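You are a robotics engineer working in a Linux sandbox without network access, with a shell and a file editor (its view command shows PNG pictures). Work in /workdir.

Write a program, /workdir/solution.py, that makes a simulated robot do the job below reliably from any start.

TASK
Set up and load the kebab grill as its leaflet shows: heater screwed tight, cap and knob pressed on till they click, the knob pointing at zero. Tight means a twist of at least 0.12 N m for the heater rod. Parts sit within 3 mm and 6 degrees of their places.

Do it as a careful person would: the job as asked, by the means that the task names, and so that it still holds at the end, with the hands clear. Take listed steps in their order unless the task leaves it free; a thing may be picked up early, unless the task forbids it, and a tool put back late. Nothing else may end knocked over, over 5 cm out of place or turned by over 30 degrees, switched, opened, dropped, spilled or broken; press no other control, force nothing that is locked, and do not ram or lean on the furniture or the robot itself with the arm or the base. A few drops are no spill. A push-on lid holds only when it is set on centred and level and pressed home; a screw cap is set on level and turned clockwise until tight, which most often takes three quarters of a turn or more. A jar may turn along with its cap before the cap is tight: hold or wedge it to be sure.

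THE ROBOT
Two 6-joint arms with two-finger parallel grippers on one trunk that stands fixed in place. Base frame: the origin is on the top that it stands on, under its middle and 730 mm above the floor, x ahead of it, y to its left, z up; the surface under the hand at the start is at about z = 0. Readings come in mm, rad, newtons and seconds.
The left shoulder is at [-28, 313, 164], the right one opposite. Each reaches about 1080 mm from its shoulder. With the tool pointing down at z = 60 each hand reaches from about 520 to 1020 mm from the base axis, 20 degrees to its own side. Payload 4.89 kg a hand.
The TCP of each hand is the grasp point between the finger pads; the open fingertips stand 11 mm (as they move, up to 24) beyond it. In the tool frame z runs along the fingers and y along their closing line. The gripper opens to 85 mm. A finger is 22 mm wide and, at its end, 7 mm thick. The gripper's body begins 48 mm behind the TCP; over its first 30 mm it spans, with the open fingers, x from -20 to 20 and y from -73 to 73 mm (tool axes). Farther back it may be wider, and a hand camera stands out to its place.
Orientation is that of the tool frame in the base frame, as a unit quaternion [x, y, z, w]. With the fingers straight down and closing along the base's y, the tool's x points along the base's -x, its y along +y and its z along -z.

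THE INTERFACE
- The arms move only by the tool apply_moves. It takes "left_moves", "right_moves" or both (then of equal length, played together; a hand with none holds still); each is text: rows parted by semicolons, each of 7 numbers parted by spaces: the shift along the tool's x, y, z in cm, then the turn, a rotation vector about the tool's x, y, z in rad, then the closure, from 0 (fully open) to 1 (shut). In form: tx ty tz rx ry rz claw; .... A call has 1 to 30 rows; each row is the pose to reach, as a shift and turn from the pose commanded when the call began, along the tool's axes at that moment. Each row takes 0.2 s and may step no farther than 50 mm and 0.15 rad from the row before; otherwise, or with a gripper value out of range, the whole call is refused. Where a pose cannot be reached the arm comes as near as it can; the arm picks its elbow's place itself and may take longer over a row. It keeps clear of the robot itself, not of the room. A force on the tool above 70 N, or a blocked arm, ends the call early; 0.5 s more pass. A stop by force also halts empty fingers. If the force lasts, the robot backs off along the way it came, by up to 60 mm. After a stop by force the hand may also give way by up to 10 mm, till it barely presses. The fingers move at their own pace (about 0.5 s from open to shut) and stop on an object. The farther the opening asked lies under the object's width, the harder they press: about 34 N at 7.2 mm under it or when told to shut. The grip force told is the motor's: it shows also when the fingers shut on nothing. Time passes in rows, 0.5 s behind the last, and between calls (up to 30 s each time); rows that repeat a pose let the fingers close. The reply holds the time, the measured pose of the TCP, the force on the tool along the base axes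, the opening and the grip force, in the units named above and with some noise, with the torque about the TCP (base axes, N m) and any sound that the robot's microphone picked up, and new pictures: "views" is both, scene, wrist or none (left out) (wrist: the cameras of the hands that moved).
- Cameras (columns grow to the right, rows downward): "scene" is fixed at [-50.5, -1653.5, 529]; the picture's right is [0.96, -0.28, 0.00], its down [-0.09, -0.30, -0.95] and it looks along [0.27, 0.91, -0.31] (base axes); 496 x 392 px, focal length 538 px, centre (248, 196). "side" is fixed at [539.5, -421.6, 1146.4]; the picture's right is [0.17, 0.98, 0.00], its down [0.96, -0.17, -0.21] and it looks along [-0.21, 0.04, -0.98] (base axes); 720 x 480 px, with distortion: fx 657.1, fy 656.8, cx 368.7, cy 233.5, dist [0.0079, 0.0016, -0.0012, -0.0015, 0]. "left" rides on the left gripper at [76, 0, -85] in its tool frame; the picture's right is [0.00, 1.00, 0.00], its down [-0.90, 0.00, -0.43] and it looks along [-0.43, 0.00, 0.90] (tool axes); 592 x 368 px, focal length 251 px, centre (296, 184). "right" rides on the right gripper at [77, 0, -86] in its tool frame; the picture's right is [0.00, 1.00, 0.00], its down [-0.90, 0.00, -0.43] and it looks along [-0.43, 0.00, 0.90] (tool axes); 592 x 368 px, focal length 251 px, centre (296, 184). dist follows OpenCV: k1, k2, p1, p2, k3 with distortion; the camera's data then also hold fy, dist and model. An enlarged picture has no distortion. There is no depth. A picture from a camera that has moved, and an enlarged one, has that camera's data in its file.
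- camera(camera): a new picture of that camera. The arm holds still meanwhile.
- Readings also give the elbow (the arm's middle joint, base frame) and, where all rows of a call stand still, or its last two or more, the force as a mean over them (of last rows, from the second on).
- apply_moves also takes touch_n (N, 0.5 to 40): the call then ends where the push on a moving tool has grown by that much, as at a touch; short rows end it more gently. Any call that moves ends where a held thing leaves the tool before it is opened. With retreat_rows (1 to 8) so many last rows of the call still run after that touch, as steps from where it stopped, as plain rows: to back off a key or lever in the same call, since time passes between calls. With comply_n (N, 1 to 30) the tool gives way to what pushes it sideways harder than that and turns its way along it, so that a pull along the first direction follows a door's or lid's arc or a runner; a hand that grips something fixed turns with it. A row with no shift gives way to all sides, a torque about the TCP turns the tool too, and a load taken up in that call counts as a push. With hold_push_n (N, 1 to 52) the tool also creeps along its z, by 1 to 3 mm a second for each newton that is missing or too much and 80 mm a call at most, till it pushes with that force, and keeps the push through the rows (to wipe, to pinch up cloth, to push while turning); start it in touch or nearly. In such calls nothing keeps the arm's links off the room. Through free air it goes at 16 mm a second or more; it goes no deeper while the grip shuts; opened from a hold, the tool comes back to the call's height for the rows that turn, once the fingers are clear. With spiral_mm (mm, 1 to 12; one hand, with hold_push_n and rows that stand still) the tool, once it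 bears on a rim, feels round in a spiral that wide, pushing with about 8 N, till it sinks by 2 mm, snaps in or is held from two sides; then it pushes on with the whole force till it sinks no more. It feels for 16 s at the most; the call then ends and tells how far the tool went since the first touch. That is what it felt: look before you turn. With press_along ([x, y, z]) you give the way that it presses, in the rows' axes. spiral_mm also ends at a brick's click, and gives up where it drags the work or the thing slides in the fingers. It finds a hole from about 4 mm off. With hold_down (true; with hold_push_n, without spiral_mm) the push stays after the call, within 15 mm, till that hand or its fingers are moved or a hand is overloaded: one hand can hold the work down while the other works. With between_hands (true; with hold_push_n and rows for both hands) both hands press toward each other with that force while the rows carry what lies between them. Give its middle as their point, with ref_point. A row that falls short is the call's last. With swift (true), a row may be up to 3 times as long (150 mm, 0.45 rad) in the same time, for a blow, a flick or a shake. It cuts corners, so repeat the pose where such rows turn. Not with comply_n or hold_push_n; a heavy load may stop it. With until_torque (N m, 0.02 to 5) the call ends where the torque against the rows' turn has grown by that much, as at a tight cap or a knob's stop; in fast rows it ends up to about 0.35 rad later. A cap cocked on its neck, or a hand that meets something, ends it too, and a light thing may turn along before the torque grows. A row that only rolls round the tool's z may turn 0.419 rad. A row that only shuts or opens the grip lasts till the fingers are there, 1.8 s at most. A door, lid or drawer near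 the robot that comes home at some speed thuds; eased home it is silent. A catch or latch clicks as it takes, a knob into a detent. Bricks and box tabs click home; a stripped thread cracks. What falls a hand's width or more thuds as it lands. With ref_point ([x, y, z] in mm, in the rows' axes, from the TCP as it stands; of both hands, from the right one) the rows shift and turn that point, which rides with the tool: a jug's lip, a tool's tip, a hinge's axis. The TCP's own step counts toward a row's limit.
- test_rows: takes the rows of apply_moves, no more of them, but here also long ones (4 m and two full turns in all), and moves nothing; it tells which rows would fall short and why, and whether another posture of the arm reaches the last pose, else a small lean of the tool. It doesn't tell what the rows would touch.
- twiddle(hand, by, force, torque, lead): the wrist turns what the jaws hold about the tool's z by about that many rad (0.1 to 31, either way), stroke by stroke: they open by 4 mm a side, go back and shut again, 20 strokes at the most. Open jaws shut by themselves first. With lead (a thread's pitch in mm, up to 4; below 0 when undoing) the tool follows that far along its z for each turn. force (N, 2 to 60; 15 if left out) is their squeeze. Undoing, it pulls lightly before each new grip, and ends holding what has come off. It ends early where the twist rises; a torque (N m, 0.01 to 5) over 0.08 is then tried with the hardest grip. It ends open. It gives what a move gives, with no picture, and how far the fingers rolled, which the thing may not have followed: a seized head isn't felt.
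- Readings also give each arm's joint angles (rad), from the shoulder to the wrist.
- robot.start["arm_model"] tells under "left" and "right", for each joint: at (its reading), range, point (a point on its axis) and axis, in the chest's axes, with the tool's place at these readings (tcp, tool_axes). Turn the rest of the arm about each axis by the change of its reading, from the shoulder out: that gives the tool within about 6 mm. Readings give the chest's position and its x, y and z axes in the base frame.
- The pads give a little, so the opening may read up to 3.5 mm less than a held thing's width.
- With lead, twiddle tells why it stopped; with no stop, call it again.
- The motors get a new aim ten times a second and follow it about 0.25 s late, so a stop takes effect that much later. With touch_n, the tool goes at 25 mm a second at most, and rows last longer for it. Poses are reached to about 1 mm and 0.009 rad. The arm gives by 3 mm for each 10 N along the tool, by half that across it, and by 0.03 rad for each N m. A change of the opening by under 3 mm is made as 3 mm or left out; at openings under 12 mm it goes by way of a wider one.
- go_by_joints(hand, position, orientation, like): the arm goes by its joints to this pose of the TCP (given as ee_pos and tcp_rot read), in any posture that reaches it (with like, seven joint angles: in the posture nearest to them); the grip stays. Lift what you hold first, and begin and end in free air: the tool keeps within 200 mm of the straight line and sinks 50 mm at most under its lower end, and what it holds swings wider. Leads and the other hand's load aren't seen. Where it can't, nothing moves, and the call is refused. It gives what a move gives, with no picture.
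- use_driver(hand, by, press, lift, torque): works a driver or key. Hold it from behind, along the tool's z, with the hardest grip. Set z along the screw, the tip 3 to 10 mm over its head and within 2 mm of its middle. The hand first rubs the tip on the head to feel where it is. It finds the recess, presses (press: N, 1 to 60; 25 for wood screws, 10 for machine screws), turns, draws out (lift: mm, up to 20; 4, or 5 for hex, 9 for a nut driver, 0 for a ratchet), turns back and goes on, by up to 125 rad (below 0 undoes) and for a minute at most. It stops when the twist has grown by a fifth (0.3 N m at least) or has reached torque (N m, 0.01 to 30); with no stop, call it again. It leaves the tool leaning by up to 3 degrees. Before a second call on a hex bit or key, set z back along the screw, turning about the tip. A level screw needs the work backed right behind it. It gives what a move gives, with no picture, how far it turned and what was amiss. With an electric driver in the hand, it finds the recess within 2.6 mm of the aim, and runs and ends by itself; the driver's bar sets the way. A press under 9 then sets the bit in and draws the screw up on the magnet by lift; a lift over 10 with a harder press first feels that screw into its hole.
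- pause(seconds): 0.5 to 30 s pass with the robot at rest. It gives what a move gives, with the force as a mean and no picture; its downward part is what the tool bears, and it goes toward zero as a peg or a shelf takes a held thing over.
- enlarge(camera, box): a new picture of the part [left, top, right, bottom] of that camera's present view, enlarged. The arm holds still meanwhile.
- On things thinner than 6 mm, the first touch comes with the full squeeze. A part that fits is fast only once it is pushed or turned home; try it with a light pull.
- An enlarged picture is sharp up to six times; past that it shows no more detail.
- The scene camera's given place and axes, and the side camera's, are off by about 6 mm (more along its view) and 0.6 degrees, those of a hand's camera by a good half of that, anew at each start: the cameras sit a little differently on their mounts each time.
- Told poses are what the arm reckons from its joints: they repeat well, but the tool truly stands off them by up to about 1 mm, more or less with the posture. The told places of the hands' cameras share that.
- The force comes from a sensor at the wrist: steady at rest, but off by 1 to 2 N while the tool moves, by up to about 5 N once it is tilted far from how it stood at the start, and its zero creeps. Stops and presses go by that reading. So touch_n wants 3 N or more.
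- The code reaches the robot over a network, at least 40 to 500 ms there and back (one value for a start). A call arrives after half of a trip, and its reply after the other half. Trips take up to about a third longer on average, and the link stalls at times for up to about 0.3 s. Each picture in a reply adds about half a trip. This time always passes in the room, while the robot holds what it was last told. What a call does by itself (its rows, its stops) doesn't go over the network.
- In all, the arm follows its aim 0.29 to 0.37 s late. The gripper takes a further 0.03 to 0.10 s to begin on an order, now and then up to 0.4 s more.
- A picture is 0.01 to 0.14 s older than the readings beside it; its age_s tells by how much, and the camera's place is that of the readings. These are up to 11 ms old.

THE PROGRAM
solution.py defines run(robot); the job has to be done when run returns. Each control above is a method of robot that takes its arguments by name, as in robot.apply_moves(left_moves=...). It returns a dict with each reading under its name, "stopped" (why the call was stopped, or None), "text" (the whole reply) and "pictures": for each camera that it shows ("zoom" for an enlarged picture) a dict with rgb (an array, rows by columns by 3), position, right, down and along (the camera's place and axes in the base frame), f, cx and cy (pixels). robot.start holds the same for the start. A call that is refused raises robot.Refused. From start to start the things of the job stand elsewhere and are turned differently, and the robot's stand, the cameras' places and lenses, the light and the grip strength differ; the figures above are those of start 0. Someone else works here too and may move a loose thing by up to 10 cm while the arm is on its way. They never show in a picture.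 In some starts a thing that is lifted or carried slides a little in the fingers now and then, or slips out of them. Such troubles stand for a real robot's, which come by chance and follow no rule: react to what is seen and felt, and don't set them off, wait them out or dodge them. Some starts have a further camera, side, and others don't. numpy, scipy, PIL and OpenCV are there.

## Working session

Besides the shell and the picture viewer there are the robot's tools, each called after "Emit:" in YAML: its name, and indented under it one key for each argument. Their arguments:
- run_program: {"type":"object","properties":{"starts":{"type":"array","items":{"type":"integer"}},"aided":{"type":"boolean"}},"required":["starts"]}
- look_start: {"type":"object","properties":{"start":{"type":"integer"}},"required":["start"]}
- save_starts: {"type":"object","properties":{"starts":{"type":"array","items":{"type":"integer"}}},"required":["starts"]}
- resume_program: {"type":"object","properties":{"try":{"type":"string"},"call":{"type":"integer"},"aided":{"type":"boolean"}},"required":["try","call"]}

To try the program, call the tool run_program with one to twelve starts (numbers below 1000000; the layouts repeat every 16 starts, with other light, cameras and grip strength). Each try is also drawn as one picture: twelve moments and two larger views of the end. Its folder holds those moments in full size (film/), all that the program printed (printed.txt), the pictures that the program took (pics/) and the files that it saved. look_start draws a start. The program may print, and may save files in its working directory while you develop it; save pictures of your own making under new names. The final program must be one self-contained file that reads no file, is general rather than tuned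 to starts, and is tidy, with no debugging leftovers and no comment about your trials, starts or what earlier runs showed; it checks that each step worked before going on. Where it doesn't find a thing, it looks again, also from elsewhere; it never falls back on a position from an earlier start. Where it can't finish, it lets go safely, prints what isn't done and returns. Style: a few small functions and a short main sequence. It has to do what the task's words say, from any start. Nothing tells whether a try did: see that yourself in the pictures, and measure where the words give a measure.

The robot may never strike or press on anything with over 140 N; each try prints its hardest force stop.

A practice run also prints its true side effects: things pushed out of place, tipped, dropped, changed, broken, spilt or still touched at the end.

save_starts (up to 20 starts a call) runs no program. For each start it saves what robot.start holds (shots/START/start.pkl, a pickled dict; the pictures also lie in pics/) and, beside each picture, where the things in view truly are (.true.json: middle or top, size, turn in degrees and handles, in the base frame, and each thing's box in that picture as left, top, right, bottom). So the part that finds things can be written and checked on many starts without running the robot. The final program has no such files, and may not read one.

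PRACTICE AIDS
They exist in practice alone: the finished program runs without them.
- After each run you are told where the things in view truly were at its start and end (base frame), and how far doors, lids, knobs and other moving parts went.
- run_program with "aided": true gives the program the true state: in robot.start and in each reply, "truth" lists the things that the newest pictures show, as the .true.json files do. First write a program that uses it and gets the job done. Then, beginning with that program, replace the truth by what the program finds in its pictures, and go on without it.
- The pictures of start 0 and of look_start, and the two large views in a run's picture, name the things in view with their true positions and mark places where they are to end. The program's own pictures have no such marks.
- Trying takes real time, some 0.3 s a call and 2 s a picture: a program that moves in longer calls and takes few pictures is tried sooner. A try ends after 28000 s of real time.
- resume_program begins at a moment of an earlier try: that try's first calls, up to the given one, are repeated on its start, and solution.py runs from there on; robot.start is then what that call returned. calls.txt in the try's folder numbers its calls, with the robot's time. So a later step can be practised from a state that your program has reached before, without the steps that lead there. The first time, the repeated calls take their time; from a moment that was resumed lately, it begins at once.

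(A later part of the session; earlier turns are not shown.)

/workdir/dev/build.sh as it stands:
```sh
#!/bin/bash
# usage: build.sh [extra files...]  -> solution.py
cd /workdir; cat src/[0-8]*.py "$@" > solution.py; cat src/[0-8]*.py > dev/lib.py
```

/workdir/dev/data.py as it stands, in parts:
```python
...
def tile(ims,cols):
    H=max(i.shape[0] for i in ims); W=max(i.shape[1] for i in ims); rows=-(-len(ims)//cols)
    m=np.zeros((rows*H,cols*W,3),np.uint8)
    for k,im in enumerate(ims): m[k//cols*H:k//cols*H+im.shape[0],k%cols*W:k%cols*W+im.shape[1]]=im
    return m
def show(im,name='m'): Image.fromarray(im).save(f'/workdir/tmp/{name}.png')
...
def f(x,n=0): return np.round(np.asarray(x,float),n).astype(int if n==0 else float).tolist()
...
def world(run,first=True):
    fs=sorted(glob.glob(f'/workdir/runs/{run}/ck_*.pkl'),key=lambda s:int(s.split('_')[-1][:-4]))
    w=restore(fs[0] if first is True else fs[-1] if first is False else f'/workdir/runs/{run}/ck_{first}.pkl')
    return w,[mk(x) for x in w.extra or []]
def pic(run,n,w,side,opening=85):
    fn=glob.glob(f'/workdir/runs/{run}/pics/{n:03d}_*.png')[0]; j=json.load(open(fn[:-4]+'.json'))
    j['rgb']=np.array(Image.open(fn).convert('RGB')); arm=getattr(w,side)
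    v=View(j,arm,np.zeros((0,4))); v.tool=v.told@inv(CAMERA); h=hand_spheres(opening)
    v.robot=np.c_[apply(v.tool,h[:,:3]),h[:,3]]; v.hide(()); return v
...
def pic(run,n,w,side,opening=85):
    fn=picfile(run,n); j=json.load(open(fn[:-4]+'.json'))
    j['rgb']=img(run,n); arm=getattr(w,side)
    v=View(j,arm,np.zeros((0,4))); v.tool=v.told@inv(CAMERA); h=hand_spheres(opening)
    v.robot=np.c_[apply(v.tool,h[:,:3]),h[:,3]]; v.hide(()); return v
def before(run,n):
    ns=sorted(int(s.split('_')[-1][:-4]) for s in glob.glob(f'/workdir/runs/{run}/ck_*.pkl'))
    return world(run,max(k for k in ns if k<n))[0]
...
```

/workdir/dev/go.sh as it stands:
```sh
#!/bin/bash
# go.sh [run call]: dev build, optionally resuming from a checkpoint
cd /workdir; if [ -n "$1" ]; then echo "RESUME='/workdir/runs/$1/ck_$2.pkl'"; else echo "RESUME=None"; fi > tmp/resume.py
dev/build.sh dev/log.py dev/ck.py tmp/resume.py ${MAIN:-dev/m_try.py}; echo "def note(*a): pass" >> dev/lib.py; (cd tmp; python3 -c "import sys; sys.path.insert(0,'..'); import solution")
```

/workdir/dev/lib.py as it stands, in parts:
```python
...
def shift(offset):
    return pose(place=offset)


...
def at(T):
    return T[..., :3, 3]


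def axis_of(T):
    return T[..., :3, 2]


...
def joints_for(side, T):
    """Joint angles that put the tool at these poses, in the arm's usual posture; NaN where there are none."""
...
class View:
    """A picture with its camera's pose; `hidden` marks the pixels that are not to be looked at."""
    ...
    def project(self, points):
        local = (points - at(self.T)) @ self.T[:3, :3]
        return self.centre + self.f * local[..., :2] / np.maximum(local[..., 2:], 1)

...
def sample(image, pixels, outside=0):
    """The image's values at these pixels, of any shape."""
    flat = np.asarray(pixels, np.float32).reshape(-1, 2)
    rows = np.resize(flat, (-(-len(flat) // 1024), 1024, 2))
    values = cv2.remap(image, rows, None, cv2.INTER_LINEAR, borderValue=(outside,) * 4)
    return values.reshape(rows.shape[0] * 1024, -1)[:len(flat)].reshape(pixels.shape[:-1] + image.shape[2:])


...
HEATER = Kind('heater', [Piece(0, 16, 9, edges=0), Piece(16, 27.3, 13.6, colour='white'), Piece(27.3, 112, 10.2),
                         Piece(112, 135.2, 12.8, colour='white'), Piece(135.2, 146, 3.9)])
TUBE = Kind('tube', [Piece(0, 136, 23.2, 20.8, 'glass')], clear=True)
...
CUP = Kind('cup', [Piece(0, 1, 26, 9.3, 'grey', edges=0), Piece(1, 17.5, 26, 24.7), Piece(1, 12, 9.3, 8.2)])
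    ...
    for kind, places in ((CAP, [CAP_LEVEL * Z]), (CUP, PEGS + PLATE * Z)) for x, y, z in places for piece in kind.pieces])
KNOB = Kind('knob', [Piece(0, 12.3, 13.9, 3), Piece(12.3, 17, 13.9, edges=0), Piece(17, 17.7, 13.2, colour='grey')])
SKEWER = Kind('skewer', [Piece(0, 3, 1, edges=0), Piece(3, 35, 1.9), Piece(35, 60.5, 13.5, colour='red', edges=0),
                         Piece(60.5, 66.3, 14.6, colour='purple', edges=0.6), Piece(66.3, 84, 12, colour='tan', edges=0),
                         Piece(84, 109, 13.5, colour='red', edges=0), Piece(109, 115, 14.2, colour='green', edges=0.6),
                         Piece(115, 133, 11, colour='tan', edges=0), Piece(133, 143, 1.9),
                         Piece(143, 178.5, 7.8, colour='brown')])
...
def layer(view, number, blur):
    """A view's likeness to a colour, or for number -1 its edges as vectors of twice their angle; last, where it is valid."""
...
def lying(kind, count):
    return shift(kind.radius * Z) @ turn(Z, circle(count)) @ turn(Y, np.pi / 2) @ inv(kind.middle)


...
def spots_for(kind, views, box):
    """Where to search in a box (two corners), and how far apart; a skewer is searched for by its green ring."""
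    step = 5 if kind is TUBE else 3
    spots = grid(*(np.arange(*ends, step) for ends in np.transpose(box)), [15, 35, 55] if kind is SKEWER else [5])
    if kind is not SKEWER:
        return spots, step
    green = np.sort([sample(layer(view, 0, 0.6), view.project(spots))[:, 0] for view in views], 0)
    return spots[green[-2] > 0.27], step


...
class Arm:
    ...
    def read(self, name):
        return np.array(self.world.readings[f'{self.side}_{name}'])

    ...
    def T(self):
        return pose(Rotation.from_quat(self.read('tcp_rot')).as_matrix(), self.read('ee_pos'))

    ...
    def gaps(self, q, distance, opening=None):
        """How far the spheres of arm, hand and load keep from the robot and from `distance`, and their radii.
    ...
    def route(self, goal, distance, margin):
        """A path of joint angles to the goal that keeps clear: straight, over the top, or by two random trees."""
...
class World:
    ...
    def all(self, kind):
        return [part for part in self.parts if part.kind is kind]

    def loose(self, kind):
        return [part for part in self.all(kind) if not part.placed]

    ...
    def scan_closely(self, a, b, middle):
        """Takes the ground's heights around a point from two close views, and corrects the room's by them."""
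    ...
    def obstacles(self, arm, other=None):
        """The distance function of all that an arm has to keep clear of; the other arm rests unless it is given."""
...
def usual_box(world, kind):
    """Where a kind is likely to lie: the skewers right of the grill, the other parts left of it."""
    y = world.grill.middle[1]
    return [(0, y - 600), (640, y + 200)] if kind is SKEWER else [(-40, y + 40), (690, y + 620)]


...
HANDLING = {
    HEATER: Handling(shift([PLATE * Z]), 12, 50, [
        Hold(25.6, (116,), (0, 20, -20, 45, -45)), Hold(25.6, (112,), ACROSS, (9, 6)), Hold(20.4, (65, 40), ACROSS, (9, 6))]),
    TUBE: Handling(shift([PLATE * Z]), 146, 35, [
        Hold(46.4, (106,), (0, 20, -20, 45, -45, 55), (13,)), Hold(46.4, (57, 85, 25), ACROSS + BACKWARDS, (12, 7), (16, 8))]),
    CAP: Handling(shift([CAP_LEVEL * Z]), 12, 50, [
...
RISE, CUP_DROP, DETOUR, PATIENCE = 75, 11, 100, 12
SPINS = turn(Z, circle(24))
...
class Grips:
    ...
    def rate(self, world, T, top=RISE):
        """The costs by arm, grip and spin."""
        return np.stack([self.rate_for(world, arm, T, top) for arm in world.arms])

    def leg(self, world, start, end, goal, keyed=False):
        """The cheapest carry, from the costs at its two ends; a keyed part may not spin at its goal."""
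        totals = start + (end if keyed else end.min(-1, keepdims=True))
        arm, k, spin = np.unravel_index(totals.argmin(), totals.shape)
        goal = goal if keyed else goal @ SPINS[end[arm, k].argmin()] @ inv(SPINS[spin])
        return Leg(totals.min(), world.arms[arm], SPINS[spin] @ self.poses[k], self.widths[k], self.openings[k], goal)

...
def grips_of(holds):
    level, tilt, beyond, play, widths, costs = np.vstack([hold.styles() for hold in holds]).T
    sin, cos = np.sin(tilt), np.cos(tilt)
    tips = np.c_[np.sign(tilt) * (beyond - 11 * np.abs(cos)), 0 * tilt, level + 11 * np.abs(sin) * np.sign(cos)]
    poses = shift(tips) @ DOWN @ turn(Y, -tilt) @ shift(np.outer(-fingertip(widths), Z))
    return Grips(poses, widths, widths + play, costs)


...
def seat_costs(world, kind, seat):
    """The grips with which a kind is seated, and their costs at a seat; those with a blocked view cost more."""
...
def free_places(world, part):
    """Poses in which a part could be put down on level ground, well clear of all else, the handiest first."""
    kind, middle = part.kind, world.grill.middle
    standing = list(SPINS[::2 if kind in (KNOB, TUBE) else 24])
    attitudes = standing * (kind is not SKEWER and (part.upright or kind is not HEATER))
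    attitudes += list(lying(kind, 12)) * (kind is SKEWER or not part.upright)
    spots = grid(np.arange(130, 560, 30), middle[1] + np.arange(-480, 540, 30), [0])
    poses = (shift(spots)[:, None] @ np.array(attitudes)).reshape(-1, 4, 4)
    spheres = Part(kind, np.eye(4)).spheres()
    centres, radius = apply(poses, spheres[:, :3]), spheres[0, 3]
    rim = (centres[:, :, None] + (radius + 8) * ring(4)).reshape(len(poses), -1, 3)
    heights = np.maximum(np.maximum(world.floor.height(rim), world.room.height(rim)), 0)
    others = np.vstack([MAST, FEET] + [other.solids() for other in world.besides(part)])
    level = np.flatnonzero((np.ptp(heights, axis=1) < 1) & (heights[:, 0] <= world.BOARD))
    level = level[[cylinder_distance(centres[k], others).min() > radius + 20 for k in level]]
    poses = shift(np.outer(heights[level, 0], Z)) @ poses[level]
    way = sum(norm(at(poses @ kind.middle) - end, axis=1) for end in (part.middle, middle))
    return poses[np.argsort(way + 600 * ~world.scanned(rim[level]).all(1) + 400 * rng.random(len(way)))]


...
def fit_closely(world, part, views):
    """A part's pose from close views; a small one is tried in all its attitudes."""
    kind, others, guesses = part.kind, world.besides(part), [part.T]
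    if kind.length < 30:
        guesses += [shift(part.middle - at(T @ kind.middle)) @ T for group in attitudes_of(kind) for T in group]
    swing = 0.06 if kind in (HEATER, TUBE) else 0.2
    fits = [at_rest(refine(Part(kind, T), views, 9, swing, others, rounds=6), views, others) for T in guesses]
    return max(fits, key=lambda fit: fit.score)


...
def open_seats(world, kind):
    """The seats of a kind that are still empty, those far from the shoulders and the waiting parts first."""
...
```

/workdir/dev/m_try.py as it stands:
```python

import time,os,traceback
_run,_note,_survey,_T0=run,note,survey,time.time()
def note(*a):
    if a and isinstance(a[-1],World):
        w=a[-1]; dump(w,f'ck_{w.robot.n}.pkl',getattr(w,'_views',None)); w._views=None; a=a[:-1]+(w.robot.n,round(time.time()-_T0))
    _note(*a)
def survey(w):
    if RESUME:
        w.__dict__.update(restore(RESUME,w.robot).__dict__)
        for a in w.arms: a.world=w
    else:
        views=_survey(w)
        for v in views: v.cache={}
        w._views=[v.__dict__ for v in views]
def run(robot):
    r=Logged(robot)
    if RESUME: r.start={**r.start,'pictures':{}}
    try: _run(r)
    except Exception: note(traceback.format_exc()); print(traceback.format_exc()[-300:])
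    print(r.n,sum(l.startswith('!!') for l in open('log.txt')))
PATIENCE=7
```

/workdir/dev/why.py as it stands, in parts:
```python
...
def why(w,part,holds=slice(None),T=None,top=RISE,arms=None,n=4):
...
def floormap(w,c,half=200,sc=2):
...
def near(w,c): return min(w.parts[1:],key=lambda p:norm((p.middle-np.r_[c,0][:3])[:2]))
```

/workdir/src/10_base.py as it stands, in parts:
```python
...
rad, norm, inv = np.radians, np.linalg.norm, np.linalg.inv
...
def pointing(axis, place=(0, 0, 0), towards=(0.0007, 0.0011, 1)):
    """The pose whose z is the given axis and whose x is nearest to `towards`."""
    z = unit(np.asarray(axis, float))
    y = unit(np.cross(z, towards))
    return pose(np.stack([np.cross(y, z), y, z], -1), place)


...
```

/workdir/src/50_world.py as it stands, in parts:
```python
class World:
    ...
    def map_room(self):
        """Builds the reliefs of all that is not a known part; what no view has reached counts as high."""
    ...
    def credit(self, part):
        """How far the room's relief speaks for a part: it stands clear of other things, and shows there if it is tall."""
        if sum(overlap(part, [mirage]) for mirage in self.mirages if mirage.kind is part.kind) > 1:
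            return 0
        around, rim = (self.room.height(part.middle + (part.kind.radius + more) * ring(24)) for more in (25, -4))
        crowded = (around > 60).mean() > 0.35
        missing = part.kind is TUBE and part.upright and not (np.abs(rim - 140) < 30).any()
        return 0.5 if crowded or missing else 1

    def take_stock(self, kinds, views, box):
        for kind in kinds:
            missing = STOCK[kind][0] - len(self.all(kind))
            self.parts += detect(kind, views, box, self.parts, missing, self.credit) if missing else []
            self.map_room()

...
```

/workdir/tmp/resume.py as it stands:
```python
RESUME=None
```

View /workdir/tmp/m.png

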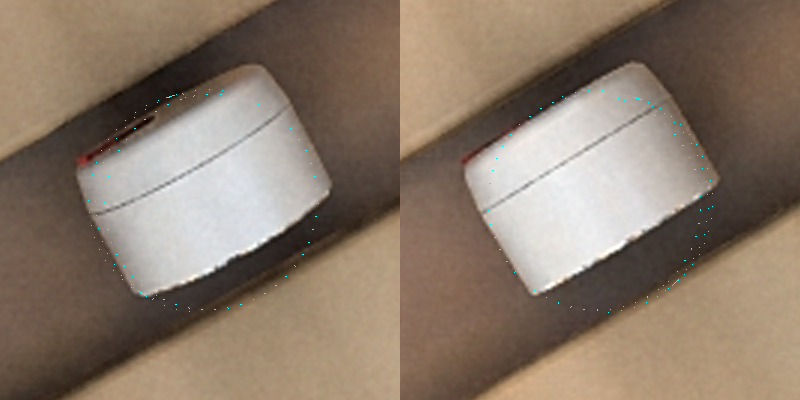

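```bash
cd /workdir; sed -i "s/KNOB = Kind('knob', \[Piece(0, 12.3, 13.9, 3), Piece(12.3, 17, 13.9, edges=0), /KNOB = Kind('knob', [Piece(0, 12.3, 13.9, 3, 'grey'), Piece(12.3, 17, 13.9, edges=0),\n                     /" src/30_see.py; dev/go.sh; cd dev; python3 - <<'E'
from why import *
run='028_start12'; w,_=world(run)
k=w.all(KNOB)[0]
views=[pic(run,n,w,'left') for n in (89,92)]
import lib
lib.note=lambda *a: print(*[np.round(x,2) if not isinstance(x,str) else x for x in a],end=';')
fit=fit_closely(w,k,views); print(fit.score,at(fit.T),axis_of(fit.T))
k.T=fit.T; w.scan_closely(*views,k.middle)
why(w,k,n=3)
lib.note=lambda *a:None
w=before('027_start5',1192); arm=w.right; p=w.loose(SKEWER)[0]
g,end=seat_costs(w,SKEWER,open_seats(w,SKEWER)[0]); leg=g.leg(w,g.rate(w,p.T),end,np.eye(4))
goal=joints_for('right',shift(RISE*Z)@p.T@leg.grip); D=w.obstacles(arm)
for t in np.linspace(0,1,9):
    q=arm.q+(goal-arm.q)*t; G=arm.gaps(q[None],D)[0][0]; print(q.round(2),G.min().round(),G.argmin())
t=time.time(); print(arm.route(goal,D,12) is not None,arm.route(goal,D,3) is not None,time.time()-t)
E
```

```text
  rest 0.42 0.4 -1.22 [-0.04 -0.07  1.  ];  rest 0.38 0.4 -2.17 [-0.03 -0.05  1.  ];  rest 0.34 0.3 -2.33 [ 0.98  0.   -0.19];  rest 0.34 0.3 -2.55 [ 0.99  0.   -0.17];  rest 0.21 0.14 3.63 [ 0.89  0.31 -0.34];  rest 0.25 0.06 -8.88 [ 0.05  0.9  -0.44];  rest 0.24 0.06 -8.58 [ 0.    0.9  -0.43];  rest 0.21 0.05 -4.15 [-0.4   0.84 -0.37];  rest 0.2 0.05 -5.07 [-0.4   0.84 -0.36];  rest 0.49 0.48 -0.97 [-1.   -0.    0.02];0.5433802755404648 [370.95 231.45  13.9 ] [-1.   -0.01  0.  ]
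left down 240 ik 133 yaw 133 [-3.0, 3.0]
    0.9 [0.0, -0.0, -1.0] [-2, -90, 3, 8, 28] {'floor': (0.9, 42)}
    0.9 [0.0, -0.0, -1.0] [-2, -90, 3, 16, 28] {'floor': (0.9, 42)}
    -2.1 [0.0, -0.0, -1.0] [-2, -90, 6, 8, 28] {'floor': (-2.1, 42)}
right down 240 ik 232 yaw 232 [-3.0, 3.0]
    2.0 [0.42, 0.0, -0.91] [-2, -65, 3, 8, 28] {}
    2.0 [0.42, 0.0, -0.91] [-2, 65, 3, 8, 28] {}
    2.0 [0.42, 0.0, -0.91] [-2, 65, 3, 16, 28] {}
[-1.12  0.09  1.8   1.91  2.06 -2.21] 22.0 2
[-1.23  0.12  1.83  1.9   1.89 -1.81] 15.0 2
[-1.33  0.15  1.86  1.9   1.72 -1.41] 12.0 2
[-1.43  0.17  1.88  1.89  1.55 -1.01] 13.0 2
[-1.54  0.2   1.91  1.88  1.38 -0.61] 17.0 2
[-1.64  0.22  1.94  1.88  1.21 -0.21] 25.0 2
[-1.74  0.25  1.97  1.87  1.04  0.19] 36.0 2
[-1.85  0.28  2.    1.87  0.87  0.59] 47.0 34
[-1.95  0.3   2.03  1.86  0.7   0.99] 50.0 30
False True 6.406836748123169
```

```bash
cd /workdir; cat dev/m_try.py > dev/m_x.py; cat >> dev/m_x.py <<'E'
_fill=fill
def fill(w,kind):
    if kind not in (CUP,SKEWER): _fill(w,kind)
E
MAIN=dev/m_x.py dev/go.sh
```

```text
(no output)
```

Emit:
run_program:
  starts: [12,8]

```text
start 12: the program ran to its end; ended at 1267 s after 412 calls; force stops 0; side effects: none; picture: runs/035_start12/film.png
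truly, at the start (base frame, mm): grill base middle [342.0, 5.0, 38.0], turned -90.0 degrees; drip cup middle [268.0, 370.0, 19.0], turned -60.0 degrees; lamb skewer middle [100.0, -240.0, 15.0], turned 115.0 degrees; drip cup middle [313.0, 175.0, 19.0], turned 90.0 degrees; lamb skewer middle [382.0, -269.0, 15.0], turned 20.0 degrees; drip cup middle [237.0, 246.0, 19.0], turned 90.0 degrees; lamb skewer middle [352.0, -434.0, 15.0], turned -80.0 degrees; drip cup middle [74.0, 103.0, 9.0], turned -130.0 degrees; lamb skewer middle [162.0, -260.0, 15.0], turned 141.0 degrees; drip cup middle [156.0, 281.0, 9.0], turned 143.0 degrees; lamb skewer middle [392.0, -205.0, 15.0], turned -161.0 degrees; drip cup middle [620.0, 307.0, 9.0], turned -179.0 degrees; lamb skewer middle [171.0, -181.0, 20.0], turned -68.0 degrees; drip cup middle [47.0, 257.0, 9.0], turned -154.0 degrees; lamb skewer middle [467.0, -83.0, 15.0], turned -28.0 degrees; drip cup middle [471.0, 472.0, 9.0], turned -10.0 degrees
truly, at the end (base frame, mm): grill base middle [342.0, 5.0, 38.0], turned -90.0 degrees; drip cup middle [268.0, 370.0, 19.0], turned -60.0 degrees; lamb skewer middle [100.0, -240.0, 15.0], turned 115.0 degrees; drip cup middle [313.0, 175.0, 19.0], turned 90.0 degrees; lamb skewer middle [382.0, -269.0, 15.0], turned 20.0 degrees; drip cup middle [237.0, 246.0, 19.0], turned 90.0 degrees; lamb skewer middle [352.0, -434.0, 15.0], turned -80.0 degrees; drip cup middle [74.0, 103.0, 9.0], turned -130.0 degrees; lamb skewer middle [162.0, -260.0, 15.0], turned 141.0 degrees; drip cup middle [156.0, 281.0, 9.0], turned 143.0 degrees; lamb skewer middle [392.0, -205.0, 15.0], turned -161.0 degrees; drip cup middle [620.0, 307.0, 9.0], turned -179.0 degrees; lamb skewer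 middle [171.0, -181.0, 20.0], turned -68.0 degrees; drip cup middle [47.0, 257.0, 9.0], turned -154.0 degrees; lamb skewer middle [467.0, -83.0, 15.0], turned -28.0 degrees; drip cup middle [471.0, 472.0, 9.0], turned -10.0 degrees
Not in place: 8 x cup, 8 x skewer.
412 1

start 8: the program ran to its end; ended at 684 s after 261 calls; force stops 0; side effects: none; picture: runs/035_start8/film.png
truly, at the start (base frame, mm): grill base middle [292.0, -445.0, 38.0], turned -90.0 degrees; drip cup middle [103.0, -239.0, 9.0], turned 168.0 degrees; lamb skewer middle [389.0, -619.0, 15.0], turned 105.0 degrees; drip cup middle [277.0, -281.0, 19.0], turned 131.0 degrees; lamb skewer middle [322.0, -673.0, 21.0], turned 94.0 degrees; drip cup middle [180.0, -184.0, 19.0], turned 87.0 degrees; lamb skewer middle [122.0, -681.0, 15.0], turned 160.0 degrees; drip cup middle [263.0, -204.0, 19.0], turned 90.0 degrees; lamb skewer middle [318.0, -609.0, 21.0], turned -90.0 degrees; drip cup middle [47.0, -129.0, 9.0], turned -80.0 degrees; lamb skewer middle [351.0, -770.0, 15.0], turned -10.0 degrees; drip cup middle [262.0, -78.0, 19.0], turned 152.0 degrees; lamb skewer middle [228.0, -773.0, 42.0], turned 145.0 degrees; drip cup middle [187.0, -61.0, 19.0], turned 90.0 degrees; lamb skewer middle [104.0, -539.0, 15.0], turned 81.0 degrees; drip cup middle [367.0, 36.0, 9.0], turned -140.0 degrees
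truly, at the end (base frame, mm): grill base middle [293.0, -445.0, 38.0], turned -90.0 degrees; drip cup middle [103.0, -239.0, 9.0], turned 168.0 degrees; lamb skewer middle [389.0, -619.0, 15.0], turned 105.0 degrees; drip cup middle [277.0, -281.0, 19.0], turned 131.0 degrees; lamb skewer middle [322.0, -673.0, 21.0], turned 94.0 degrees; drip cup middle [180.0, -184.0, 19.0], turned 87.0 degrees; lamb skewer middle [122.0, -681.0, 15.0], turned 160.0 degrees; drip cup middle [263.0, -204.0, 19.0], turned 90.0 degrees; lamb skewer middle [318.0, -609.0, 21.0], turned -89.0 degrees; drip cup middle [47.0, -129.0, 9.0], turned -80.0 degrees; lamb skewer middle [351.0, -770.0, 15.0], turned -10.0 degrees; drip cup middle [262.0, -78.0, 19.0], turned 152.0 degrees; lamb skewer middle [228.0, -773.0, 42.0], turned 145.0 degrees; drip cup middle [187.0, -61.0, 19.0], turned 90.0 degrees; lamb skewer middle [104.0, -539.0, 15.0], turned 81.0 degrees; drip cup middle [367.0, 36.0, 9.0], turned -140.0 degrees
Not in place: 8 x cup, 8 x skewer.
261 0
```

```bash
cd /workdir; for r in 035_start12 035_start8; do echo $r; grep -E '^(!!|==|relay|again|confirm|mark|gap|depth|grill|inspect knob|look_for)|heard' runs/$r/log.txt | sed -E 's/^(#[0-9]+).*hold_push_n.: ([0-9]+).*(F=[^]]*\]).*heard/\1 \2 \3/' | cut -c1-110 | tr '\n' ';'; echo; done
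```

```text
035_start12
== stock [1, 1, 1, 8, 1, 8] 86 231;gap 12.11;confirm heater 0.52 [-0.37, 0.36, 0.21] [0.16, 0.22, -0.0];== heater 0 131 486;!! 141 a tube is not where it was seen;== tube 1 141 505;grill 0.44 [-0.21, 0.74, 0.0] 0.14;look_for tube [247.64, 628.5, 0.0] [];look_for tube [230.0, 664.25, 0.0] [];look_for tube [400.0, 664.25, 0.0] [];look_for tube [230.0, 444.25, 0.0] [];look_for tube [60.0, 664.25, 0.0] [];look_for tube [325.0, 334.25, 0.0] [(array([389., 311.,   9.]), array([-0.,  0.,  1.]), np.float64(0.161269178;gap 18.47;gap 0.3;depth [0.07, -0.13, 0.3];confirm tube 0.46 [-0.31, -0.14, 0.98] [0.21, -0.01, -0.0];== tube 0 234 731;gap 2.52;depth [0.04, -0.81, 2.52];gap -2.9;#271 15 F=[-2.4, -1.6, 14.1]: snap;confirm cap 0.49 [0.34, -0.4, 1.46] [3.03, -2.51, 0.0];== cap 0 275 826;inspect knob [370.04, 231.17, 14.53] [-1.0, -0.0, 0.07] 0.44 moved 1.31;relay 8.98 right [-0.26, -0.97, -0.0] [302.34, 270.72, 23.9] [0.87, 0.5, 0.0];inspect knob [300.88, 271.12, 23.9] [0.88, 0.48, 0.0] 0.41 moved 2.29;relay 8.89 right [-0.0, -1.0, -0.0] [425.58, 177.48, 23.9] [0.5, 0.87, 0.0];inspect knob [420.8, 177.99, 23.9] [0.5, 0.87, 0.0] 0.43 moved 4.75;gap 10.18;depth [-1.77, 2.04, 0.18];gap -6.0;#381 25 F=[-6.9, -5.6, 25.5]: snap;mark 5.41;mark -0.17;confirm knob 0.44 [-0.93, 1.78, -3.17] [-4.33, -0.75, 0.0];== knob 0 409 1226;
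035_start8
== stock [1, 1, 1, 8, 1, 8] 88 180;gap 12.54;confirm heater 0.41 [0.25, 0.38, -0.02] [-0.05, 0.23, -0.0];== heater 0 132 424;gap 19.41;gap 0.06;depth [0.16, -0.2, 0.06];confirm tube 0.44 [-0.07, -0.0, 1.27] [-0.3, -0.09, 0.0];== tube 0 168 489;gap 2.43;depth [0.12, -0.01, 2.43];gap -2.6;#201 25 F=[-4.7, 2.9, 26.9]: snap;confirm cap 0.43 [0.16, 0.68, 1.25] [0.77, 0.5, 0.0];== cap 0 205 553;inspect knob [429.27, -298.71, 0.0] [0.0, 0.0, 1.0] 0.96 moved 5.08;gap 9.2;depth [0.08, 0.79, 0.2];gap -5.58;#244 25 F=[-5.4, 8.9, 26.4]: snap;mark -1.12;confirm knob 0.75 [0.32, 0.29, -0.09] [-1.18, 1.06, -0.0];== knob 0 258 653;
```

```bash
cd /workdir; dev/go.sh; cat > dev/s.sh <<'E'
#!/bin/bash
# s.sh run-prefix: troubles of each try
for r in /workdir/runs/$1*; do echo "$(basename $r): $(grep -E '^== stock' $r/log.txt | cut -c10-27) relays $(grep -c '^relay' $r/log.txt) last $(grep '^==' $r/log.txt | tail -1)"; grep -E '^(!!|again|Traceback)|heard: thud' $r/log.txt | sed -E 's/^(#[0-9]+).*heard: thud.*/\1 THUD/; s/the (left|right) arm was held up: stopped in row [0-9]+ \([a-z ]*\): /\1 HELD /; s/; the commanded.*//; s/^!! //; s/the //g' | cut -c1-70 | uniq -c | sed -E 's/^ *1 //; s/^ *([0-9]+) /\1x /' | tr '\n' ';' | cut -c1-${W:-700}; echo; done
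E
chmod +x dev/s.sh
```

```text
(no output)
```

Emit:
run_program:
  starts: [17,19,20,22,23,24,26,27,28,29,30,31]

```text
start 17: the simulator could not run this start; take another

start 19: the program did not end by itself; ended at 169 s after 88 calls; force stops 0; side effects: none; picture: runs/036_start19/film.png
truly, at the start (base frame, mm): grill base middle [342.0, -495.0, 38.0], turned -90.0 degrees; drip cup middle [237.0, -325.0, 19.0], turned 90.0 degrees; lamb skewer middle [165.0, -597.0, 16.0], turned 65.0 degrees; drip cup middle [313.0, -325.0, 19.0], turned 90.0 degrees; lamb skewer middle [482.0, -733.0, 15.0], turned -18.0 degrees; drip cup middle [94.0, -279.0, 9.0], turned -2.0 degrees; lamb skewer middle [153.0, -748.0, 15.0], turned -66.0 degrees; drip cup middle [328.0, -233.0, 19.0], turned -152.0 degrees; lamb skewer middle [307.0, -764.0, 25.0], turned -91.0 degrees; drip cup middle [227.0, -196.0, 19.0], turned -97.0 degrees; lamb skewer middle [200.0, -936.0, 16.0], turned 121.0 degrees; drip cup middle [62.0, -164.0, 9.0], turned -47.0 degrees; lamb skewer middle [373.0, -709.0, 21.0], turned -96.0 degrees; drip cup middle [307.0, -119.0, 19.0], turned -96.0 degrees; lamb skewer middle [166.0, -539.0, 15.0], turned -111.0 degrees; drip cup middle [403.0, -16.0, 9.0], turned 111.0 degrees
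truly, at the end (base frame, mm): grill base middle [342.0, -495.0, 38.0], turned -90.0 degrees; drip cup middle [237.0, -325.0, 19.0], turned 90.0 degrees; lamb skewer middle [165.0, -597.0, 16.0], turned 65.0 degrees; drip cup middle [313.0, -325.0, 19.0], turned 90.0 degrees; lamb skewer middle [482.0, -733.0, 15.0], turned -18.0 degrees; drip cup middle [94.0, -279.0, 9.0], turned -2.0 degrees; lamb skewer middle [153.0, -748.0, 15.0], turned -66.0 degrees; drip cup middle [328.0, -233.0, 19.0], turned -152.0 degrees; lamb skewer middle [307.0, -764.0, 25.0], turned -91.0 degrees; drip cup middle [227.0, -196.0, 19.0], turned -97.0 degrees; lamb skewer middle [200.0, -936.0, 16.0], turned 121.0 degrees; drip cup middle [62.0, -164.0, 9.0], turned -47.0 degrees; lamb skewer middle [373.0, -709.0, 21.0], turned -96.0 degrees; drip cup middle [307.0, -119.0, 19.0], turned -96.0 degrees; lamb skewer middle [166.0, -539.0, 15.0], turned -111.0 degrees; drip cup middle [403.0, -16.0, 9.0], turned 111.0 degrees

start 20: the simulator could not run this start; take another

start 22: the program ran to its end; ended at 3280 s after 1283 calls; force stops 0; side effects: none; picture: runs/036_start22/film.png
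truly, at the start (base frame, mm): grill base middle [343.0, -145.0, 38.0], turned -90.0 degrees; drip cup middle [122.0, 48.0, 9.0], turned -44.0 degrees; lamb skewer middle [395.0, -484.0, 15.0], turned -43.0 degrees; drip cup middle [150.0, -79.0, 9.0], turned 180.0 degrees; lamb skewer middle [159.0, -282.0, 15.0], turned 107.0 degrees; drip cup middle [330.0, 320.0, 9.0], turned 6.0 degrees; lamb skewer middle [278.0, -584.0, 24.0], turned -138.0 degrees; drip cup middle [297.0, 138.0, 19.0], turned -32.0 degrees; lamb skewer middle [160.0, -173.0, 15.0], turned -19.0 degrees; drip cup middle [289.0, 235.0, 19.0], turned -76.0 degrees; lamb skewer middle [276.0, -258.0, 41.0], turned 142.0 degrees; drip cup middle [102.0, 146.0, 9.0], turned 72.0 degrees; lamb skewer middle [426.0, -345.0, 15.0], turned 159.0 degrees; drip cup middle [113.0, 266.0, 9.0], turned 48.0 degrees; lamb skewer middle [330.0, -468.0, 25.0], turned 113.0 degrees; drip cup middle [481.0, 305.0, 9.0], turned -66.0 degrees
truly, at the end (base frame, mm): grill base middle [343.0, -145.0, 38.0], turned -90.0 degrees; drip cup middle [403.0, -77.0, 59.0], turned 45.0 degrees; lamb skewer middle [407.0, -210.0, 139.0], turned 57.0 degrees; drip cup middle [443.0, -116.0, 59.0], turned 134.0 degrees; lamb skewer middle [346.0, -77.0, 139.0], turned 90.0 degrees; drip cup middle [347.0, -212.0, 59.0], turned -69.0 degrees; lamb skewer middle [303.0, -170.0, 139.0], turned -114.0 degrees; drip cup middle [443.0, -172.0, 59.0], turned -44.0 degrees; lamb skewer middle [443.0, -172.0, 139.0], turned 179.0 degrees; drip cup middle [404.0, -213.0, 59.0], turned -12.0 degrees; lamb skewer middle [350.0, -216.0, 139.0], turned 123.0 degrees; drip cup middle [346.0, -77.0, 59.0], turned 74.0 degrees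; lamb skewer middle [444.0, -116.0, 139.0], turned -180.0 degrees; drip cup middle [307.0, -173.0, 59.0], turned -68.0 degrees; lamb skewer middle [303.0, -114.0, 139.0], turned 96.0 degrees; drip cup middle [307.0, -116.0, 59.0], turned -150.0 degrees
The grill is set up and loaded.
1283 2

start 23: the simulator could not run this start; take another

start 24: the program ran to its end; ended at 2840 s after 1091 calls; force stops 0; side effects: none; picture: runs/036_start24/film.png
truly, at the start (base frame, mm): grill base middle [292.0, -445.0, 38.0], turned -90.0 degrees; drip cup middle [103.0, -239.0, 9.0], turned 168.0 degrees; lamb skewer middle [389.0, -619.0, 15.0], turned 105.0 degrees; drip cup middle [277.0, -281.0, 19.0], turned 131.0 degrees; lamb skewer middle [322.0, -673.0, 21.0], turned 94.0 degrees; drip cup middle [180.0, -184.0, 19.0], turned 87.0 degrees; lamb skewer middle [122.0, -681.0, 15.0], turned 160.0 degrees; drip cup middle [263.0, -204.0, 19.0], turned 90.0 degrees; lamb skewer middle [318.0, -609.0, 21.0], turned -90.0 degrees; drip cup middle [47.0, -129.0, 9.0], turned -80.0 degrees; lamb skewer middle [351.0, -770.0, 15.0], turned -10.0 degrees; drip cup middle [262.0, -78.0, 19.0], turned 152.0 degrees; lamb skewer middle [228.0, -773.0, 42.0], turned 145.0 degrees; drip cup middle [187.0, -61.0, 19.0], turned 90.0 degrees; lamb skewer middle [104.0, -539.0, 15.0], turned 81.0 degrees; drip cup middle [367.0, 36.0, 9.0], turned -140.0 degrees
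truly, at the end (base frame, mm): grill base middle [293.0, -444.0, 38.0], turned -90.0 degrees; drip cup middle [353.0, -376.0, 59.0], turned -147.0 degrees; lamb skewer middle [393.0, -473.0, 139.0], turned 150.0 degrees; drip cup middle [394.0, -473.0, 59.0], turned 75.0 degrees; lamb skewer middle [357.0, -374.0, 139.0], turned 15.0 degrees; drip cup middle [354.0, -512.0, 59.0], turned -134.0 degrees; lamb skewer middle [357.0, -515.0, 139.0], turned -180.0 degrees; drip cup middle [394.0, -416.0, 59.0], turned 18.0 degrees; lamb skewer middle [394.0, -412.0, 139.0], turned -88.0 degrees; drip cup middle [257.0, -473.0, 59.0], turned -165.0 degrees; lamb skewer middle [299.0, -379.0, 139.0], turned 0.0 degrees; drip cup middle [297.0, -513.0, 59.0], turned -115.0 degrees; lamb skewer middle [296.0, -517.0, 139.0], turned -21.0 degrees; drip cup middle [297.0, -377.0, 59.0], turned -61.0 degrees; lamb skewer middle [258.0, -477.0, 139.0], turned 15.0 degrees; drip cup middle [257.0, -416.0, 59.0], turned 74.0 degrees
^^^^^^
  File "solution.py", line 1260, in free_places
    attitudes = standing * (kind is not SKEWER and (part.upright or kind is not HEATER))
                ~~~~~~~~~^~~~~~~~~~~~~~~~~~~~~~~~~~~~~~~~~~~~~~~~~~~~~~~~~~~~~~~~~~~~~~~
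TypeError: can't multiply sequence by non-int of type 'numpy.bool'

1091 1

start 26: the simulator could not run this start; take another

start 27: the program did not end by itself; ended at 258 s after 87 calls; force stops 0; side effects: none; picture: runs/036_start27/film.png
truly, at the start (base frame, mm): grill base middle [309.0, -85.0, 38.0], turned -89.0 degrees; drip cup middle [237.0, 75.0, 19.0], turned 90.0 degrees; lamb skewer middle [476.0, -190.0, 15.0], turned 152.0 degrees; drip cup middle [312.0, 195.0, 19.0], turned -23.0 degrees; lamb skewer middle [453.0, -350.0, 15.0], turned 4.0 degrees; drip cup middle [349.0, 373.0, 9.0], turned 120.0 degrees; lamb skewer middle [406.0, -304.0, 15.0], turned 162.0 degrees; drip cup middle [130.0, 139.0, 9.0], turned -90.0 degrees; lamb skewer middle [185.0, -274.0, 15.0], turned -10.0 degrees; drip cup middle [310.0, 287.0, 19.0], turned -18.0 degrees; lamb skewer middle [253.0, -544.0, 15.0], turned -94.0 degrees; drip cup middle [524.0, 340.0, 9.0], turned -61.0 degrees; lamb skewer middle [248.0, -176.0, 15.0], turned 66.0 degrees; drip cup middle [237.0, 289.0, 19.0], turned 90.0 degrees; lamb skewer middle [361.0, -394.0, 30.0], turned 129.0 degrees; drip cup middle [108.0, 240.0, 9.0], turned 117.0 degrees
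truly, at the end (base frame, mm): grill base middle [309.0, -85.0, 38.0], turned -89.0 degrees; drip cup middle [237.0, 75.0, 19.0], turned 90.0 degrees; lamb skewer middle [476.0, -190.0, 15.0], turned 152.0 degrees; drip cup middle [312.0, 195.0, 19.0], turned -23.0 degrees; lamb skewer middle [453.0, -350.0, 15.0], turned 4.0 degrees; drip cup middle [349.0, 373.0, 9.0], turned 120.0 degrees; lamb skewer middle [406.0, -304.0, 15.0], turned 162.0 degrees; drip cup middle [130.0, 139.0, 9.0], turned -90.0 degrees; lamb skewer middle [185.0, -274.0, 15.0], turned -10.0 degrees; drip cup middle [310.0, 287.0, 19.0], turned -18.0 degrees; lamb skewer middle [253.0, -544.0, 15.0], turned -94.0 degrees; drip cup middle [524.0, 340.0, 9.0], turned -61.0 degrees; lamb skewer middle [248.0, -176.0, 15.0], turned 66.0 degrees; drip cup middle [237.0, 289.0, 19.0], turned 90.0 degrees; lamb skewer middle [361.0, -394.0, 30.0], turned 129.0 degrees; drip cup middle [108.0, 240.0, 9.0], turned 117.0 degrees

start 28: the simulator could not run this start; take another

start 29: the simulator could not run this start; take another

start 30: the simulator could not run this start; take another

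start 31: the simulator could not run this start; take another
```

```bash
cd /workdir; uptime; free -m | head -3; ls -d runs/036*; dmesg 2>/dev/null | grep -iE 'oom|killed' | tail -5; for r in runs/036_start19 runs/036_start27; do tail -2 $r/log.txt | cut -c1-150; cat $r/printed.txt | tail -3; done; dev/s.sh 036; ps aux --sort=-rss | head -4 | cut -c1-150
```

```text
 04:34:00 up  3:24,  0 users,  load average: 0.00, 0.05, 0.54
               total        used        free      shared  buff/cache   available
Mem:            3984         284        3774          13         100        3700
Swap:              0           0           0
runs/036_start17
runs/036_start19
runs/036_start20
runs/036_start22
runs/036_start23
runs/036_start24
runs/036_start26
runs/036_start27
runs/036_start28
runs/036_start29
runs/036_start30
runs/036_start31
#87 pause  {'seconds': 0.5} | 
#88 enlarge left {'box': [128, 32, 461, 238]} | 
#86 pause  {'seconds': 0.5} | 
#87 enlarge left {'box': [79, 1, 512, 270]} | 
036_start17:  relays 0 last 

036_start19:  relays 0 last 

036_start20:  relays 0 last 

036_start22: [1, 1, 1, 8, 1, 8] relays 20 last == knob 0 1280 4619
211x no way to move cap;221x no way to move cap;

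036_start23:  relays 0 last 

036_start24: [1, 1, 1, 8, 1, 7] relays 18 last == skewer 0 1083 4169
702x no way to move skewer;Traceback (most recent call last):;

036_start26:  relays 0 last 

036_start27:  relays 0 last 

036_start28:  relays 0 last 

036_start29:  relays 0 last 

036_start30:  relays 0 last 

036_start31:  relays 0 last 

USER       PID %CPU %MEM    VSZ   RSS TTY      STAT START   TIME COMMAND
root         1  0.5  0.3  65248 13268 ?        S<Ll 01:09   1:03 /process_api --firecracker-init --addr 0.0.0.0:2024 --max-ws-buffer-size 32768 --bloc
agent     4342  0.0  0.1   7112  4236 ?        R    04:33   0:00 ps aux --sort=-rss
```

```bash
cd /workdir; python3 - <<'E'
p='src/60_plan.py'; s=open(p).read()
s=s.replace('''    standing = list(SPINS[::2 if kind in (KNOB, TUBE) else 24])
    attitudes = standing * (kind is not SKEWER and (part.upright or kind is not HEATER))
    attitudes += list(lying(kind, 12)) * (kind is SKEWER or not part.upright)
''','''    stands = kind is not SKEWER and (part.upright or kind is not HEATER)
    attitudes = list(SPINS[::2 if kind in (KNOB, TUBE) else 24]) if stands else []
    attitudes += list(lying(kind, 12)) if kind is SKEWER or not part.upright else []
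''')
open(p,'w').write(s)
p='src/70_hand.py'; s=open(p).read()
s=s.replace("    return max(fits, key=lambda fit: fit.score)\n","    return max(fits, key=lambda fit: fit.score * (0.7 if fit.T[2, 2] < -0.5 else 1))\n")
open(p,'w').write(s)
p='src/50_world.py'; s=open(p).read()
s=s.replace("return 0.5 if crowded or missing else 1","return 0.5 if crowded or missing else 0.8 if part.T[2, 2] < -0.8 else 1")
open(p,'w').write(s)
p='src/35_detect.py'; s=open(p).read()
s=s.replace("    green = np.sort([sample(layer(view, 0, 0.6), view.project(spots))[:, 0] for view in views], 0)\n    return spots[green[-2] > 0.27], step",
"    green = sum(sample(layer(view, 0, 0.6), view.project(spots))[:, 0] > 0.27 for view in views)\n    return spots[green >= 2], step")
open(p,'w').write(s)
E
dev/go.sh; cd dev; cat > _a.py <<'E'
from why import *
w,views=world('036_start22')
import tracemalloc; tracemalloc.start()
w.parts=[p for p in w.parts if p.kind is not SKEWER]
import lib
_h=lib.View.hide
def hide(self,parts):
    if self is views[0] and self.cache: print('cache MB',sum(x.nbytes for v in views for x in v.cache.values())//2**20,len(self.cache))
    _h(self,parts)
lib.View.hide=hide
w.take_stock([SKEWER],views,usual_box(w,SKEWER)); print(tracemalloc.get_traced_memory()[1]//2**20); tracemalloc.stop()
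def legs(run,n,c):
    w=before(run,n); p=near(w,c); print('--',run,n,f(p.middle),f(axis_of(p.T),2))
    for s in open_seats(w,SKEWER):
        g,end=seat_costs(w,SKEWER,s); print(f(at(w.grill.T@s)[:2]),f(np.minimum(end.min(-1),99).min(-1)),end=' ')
    print('\n start',f(np.minimum(g.rate(w,p.T).min(-1),99)))
    return w,p
w,p=legs('036_start22',1105,(597,-370))
why(w,p,slice(0,1),n=2)
for n,c in((560,(395,-484)),):
    w=before('036_start22',n)
    for p in w.loose(SKEWER):
        g=grips_of(HANDLING[SKEWER].holds[:1]); print(f(p.middle),f(axis_of(p.T),2),f(np.minimum(g.rate(w,p.T).min((1,2)),99)))
    print([f(np.minimum(seat_costs(w,SKEWER,s)[1].min((1,2)),99)) for s in open_seats(w,SKEWER)])
E
python3 _a.py
```

```text
cache MB 522 2
529
-- 036_start22 1105 [520, -416, 14] [-0.86, -0.5, 0.0]
[348, -214] [1, 1] 
 start [[99, 99, 99, 99, 99, 99, 99, 99], [99, 7, 5, 7, 99, 99, 7, 9]]
left down 40 ik 0 yaw 0 [-3.0, 3.0]
right down 40 ik 16 yaw 16 [-3.0, 3.0]
    2.3 [0.58, 0.53, -0.62] [145, 40, 10, 7, 16] {}
    2.3 [0.64, 0.54, -0.54] [145, 34, 10, 7, 16] {}
[520, 155, 17] [-0.5, -0.87, -0.0] [99, 99]
[427, -346, 17] [0.37, 0.93, 0.0] [99, 99]
[162, -172, 16] [-0.32, -0.95, 0.01] [99, 99]
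[279, -584, 24] [-0.67, 0.74, -0.02] [99, 99]
[385, -315, 17] [0.58, 0.82, 0.02] [99, 99]
[396, -484, 13] [0.68, 0.73, -0.01] [99, 99]
[330, -468, 28] [0.92, 0.4, -0.03] [99, 7]
[161, -282, 17] [0.96, 0.29, 0.02] [99, 99]
[[0, 1], [0, 1], [0, 1], [0, 1], [0, 1], [0, 1], [0, 1], [0, 1]]
```

```bash
cd /workdir/dev; cat > _a.py <<'E'
from why import *
import ast
def cases(run):
    n=0; prev=None; L=open(f'/workdir/runs/{run}/log.txt').read().split('\n')
    for i,l in enumerate(L):
        if l.startswith('#'): n=int(l.split()[0][1:])
        if l.startswith('=='): prev=None
        if l.startswith('relay'): prev=l
        if l.startswith('inspect skewer') and prev and L[i+1].startswith('leg inf'):
            a,b=[np.array(ast.literal_eval(x)) for x in re.findall(r'\[[^]]*\]',l)]; c,d=[np.array(ast.literal_eval(x)) for x in re.findall(r'\[[^]]*\]',prev)[1:]]
            yield n,pointing(b,a),pointing(d,c),prev.split()[1]
for run in('036_start22','036_start24'):
    for n,T,G,cost in cases(run):
        ns=sorted(int(s.split('_')[-1][:-4]) for s in glob.glob(f'/workdir/runs/{run}/ck_*.pkl'))
        w=before(run,n); w2=world(run,min(k for k in ns if k>n))[0]
        i=max([i for i,p in enumerate(w.parts) if p.kind is SKEWER and not p.placed],key=lambda i:norm(w.parts[i].middle-w2.parts[i].middle)); p=w.parts[i]
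        g=grips_of(HANDLING[SKEWER].holds[:1]); out=[]
        for ground in (w.ground,w2.ground):
            w.ground=ground; w.map_room()
            for X_ in (G,T): p.T=X_; out.append(f(np.minimum(g.rate(w,X_).min((1,2)),99)))
        print(run,n,cost,f(at(T)),f(axis_of(T),2),f(axis_of(G),2),out)
        if min(out[3])==99: why(w,p,slice(0,1),n=1,arms=[w.arms[int(np.argmin(out[0]))]])
E
python3 _a.py
```

```text
036_start22 552 9.2 [82, -73, 15] [0.5, 0.87, 0.0] [0.5, 0.87, 0.0] [[4, 1], [3, 1], [99, 99], [99, 99]]
right down 40 ik 40 yaw 40 [-3.0, 3.0]
    -6.4 [-0.66, -0.5, -0.56] [145, 40, 10, 14, 16] {'table': (-2.0, 60), 'floor': (-6.4, 78)}
036_start22 960 10.21 [561, 351, 15] [-0.5, -0.87, 0.0] [-0.5, -0.87, 0.0] [[2, 99], [3, 99], [99, 99], [99, 99]]
left down 40 ik 40 yaw 40 [-3.0, 3.0]
    -7.7 [0.24, 0.75, -0.62] [145, 40, 10, 14, 16] {'floor': (-7.7, 54), 'skewer13': (-3.9, 57)}
036_start22 1040 9.8 [477, -279, 15] [-0.5, -0.86, 0.0] [-0.5, -0.87, 0.0] [[99, 2], [99, 2], [99, 2], [99, 2]]
036_start22 1066 9.67 [419, 375, 15] [-0.87, -0.5, 0.0] [-0.87, -0.5, 0.0] [[99, 5], [99, 5], [99, 99], [99, 99]]
right down 40 ik 40 yaw 40 [-3.0, 3.0]
    -1.0 [0.58, 0.53, -0.62] [145, 40, 10, 7, 16] {'floor': (-1.0, 38)}
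036_start22 1134 9.84 [475, -309, 15] [-0.5, -0.87, 0.0] [-0.5, -0.87, 0.0] [[99, 2], [99, 2], [99, 2], [99, 2]]
036_start22 1159 207.55 [597, -458, 15] [-0.87, -0.49, 0.0] [-0.87, -0.5, 0.0] [[99, 99], [99, 99], [99, 99], [99, 99]]
left down 40 ik 0 yaw 0 [-3.0, 3.0]
036_start24 504 12.78 [580, -804, 15] [-1.0, 0.01, 0.0] [-1.0, 0.0, 0.0] [[99, 4], [99, 4], [99, 99], [99, 99]]
right down 40 ik 40 yaw 40 [-3.0, 3.0]
    0.1 [0.83, 0.14, -0.54] [145, 34, 10, 7, 16] {'floor': (0.1, 38)}
036_start24 737 17.66 [532, 86, 15] [-0.5, -0.87, 0.0] [-0.5, -0.87, 0.0] [[2, 99], [2, 99], [6, 99], [4, 99]]
036_start24 930 16.27 [446, -577, 15] [-0.51, -0.86, 0.0] [-0.5, -0.87, 0.0] [[99, 4], [99, 4], [99, 99], [99, 99]]
right down 40 ik 40 yaw 40 [-3.0, 3.0]
    -2.2 [0.55, 0.64, -0.54] [145, 34, 12, 14, 16] {'table': (-0.5, 60), 'floor': (-2.2, 38)}
036_start24 954 13.83 [550, -803, 15] [-1.0, 0.0, 0.0] [-1.0, 0.0, 0.0] [[99, 4], [99, 4], [99, 99], [99, 99]]
right down 40 ik 40 yaw 40 [-3.0, 3.0]
    -5.4 [0.77, -0.17, -0.62] [145, 40, 12, 7, 16] {'table': (0.4, 60), 'floor': (-5.4, 54), 'skewer14*': (1.2, 60)}
```

```bash
cd /workdir/dev; python3 - <<'E'
s=open('_a.py').read(); open('cases.py','w').write(s[:s.index("for run in(")]+'''
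def lastviews(run,n,w):
    L=[l for l in open(f'/workdir/runs/{run}/log.txt') if re.match(r'#\\d+ enlarge',l) and int(l.split()[0][1:])<=n][-2:]
    return [pic(run,int(l.split()[0][1:]),w,l.split()[2]) for l in L]
def state(run,n,T):
    ns=sorted(int(s.split('_')[-1][:-4]) for s in glob.glob(f'/workdir/runs/{run}/ck_*.pkl'))
    w=before(run,n); w2=world(run,min(k for k in ns if k>n))[0]
    i=max([i for i,p in enumerate(w.parts) if p.kind is SKEWER and not p.placed],key=lambda i:norm(w.parts[i].middle-w2.parts[i].middle)); p=w.parts[i]; p.T=T
    return w,p
''')
E
cat > _a.py <<'E'
from cases import *
ims=[]
for run,want in(('036_start22',(552,1040,1066)),('036_start24',(930,))):
    for n,T,G,cost in cases(run):
        if n not in want: continue
        w,p=state(run,n,T); views=lastviews(run,n,w); mid=at(p.T@shift(116*Z)); w.scan_closely(*views,mid)
        ims+=[cv2.resize(views[0].rgb,(480,300)),floormap(w,mid,150,1)]
show(tile([np.hstack(ims[k:k+2]) for k in range(0,len(ims),2)],2))
E
python3 _a.py
```

```text
(no output)
```

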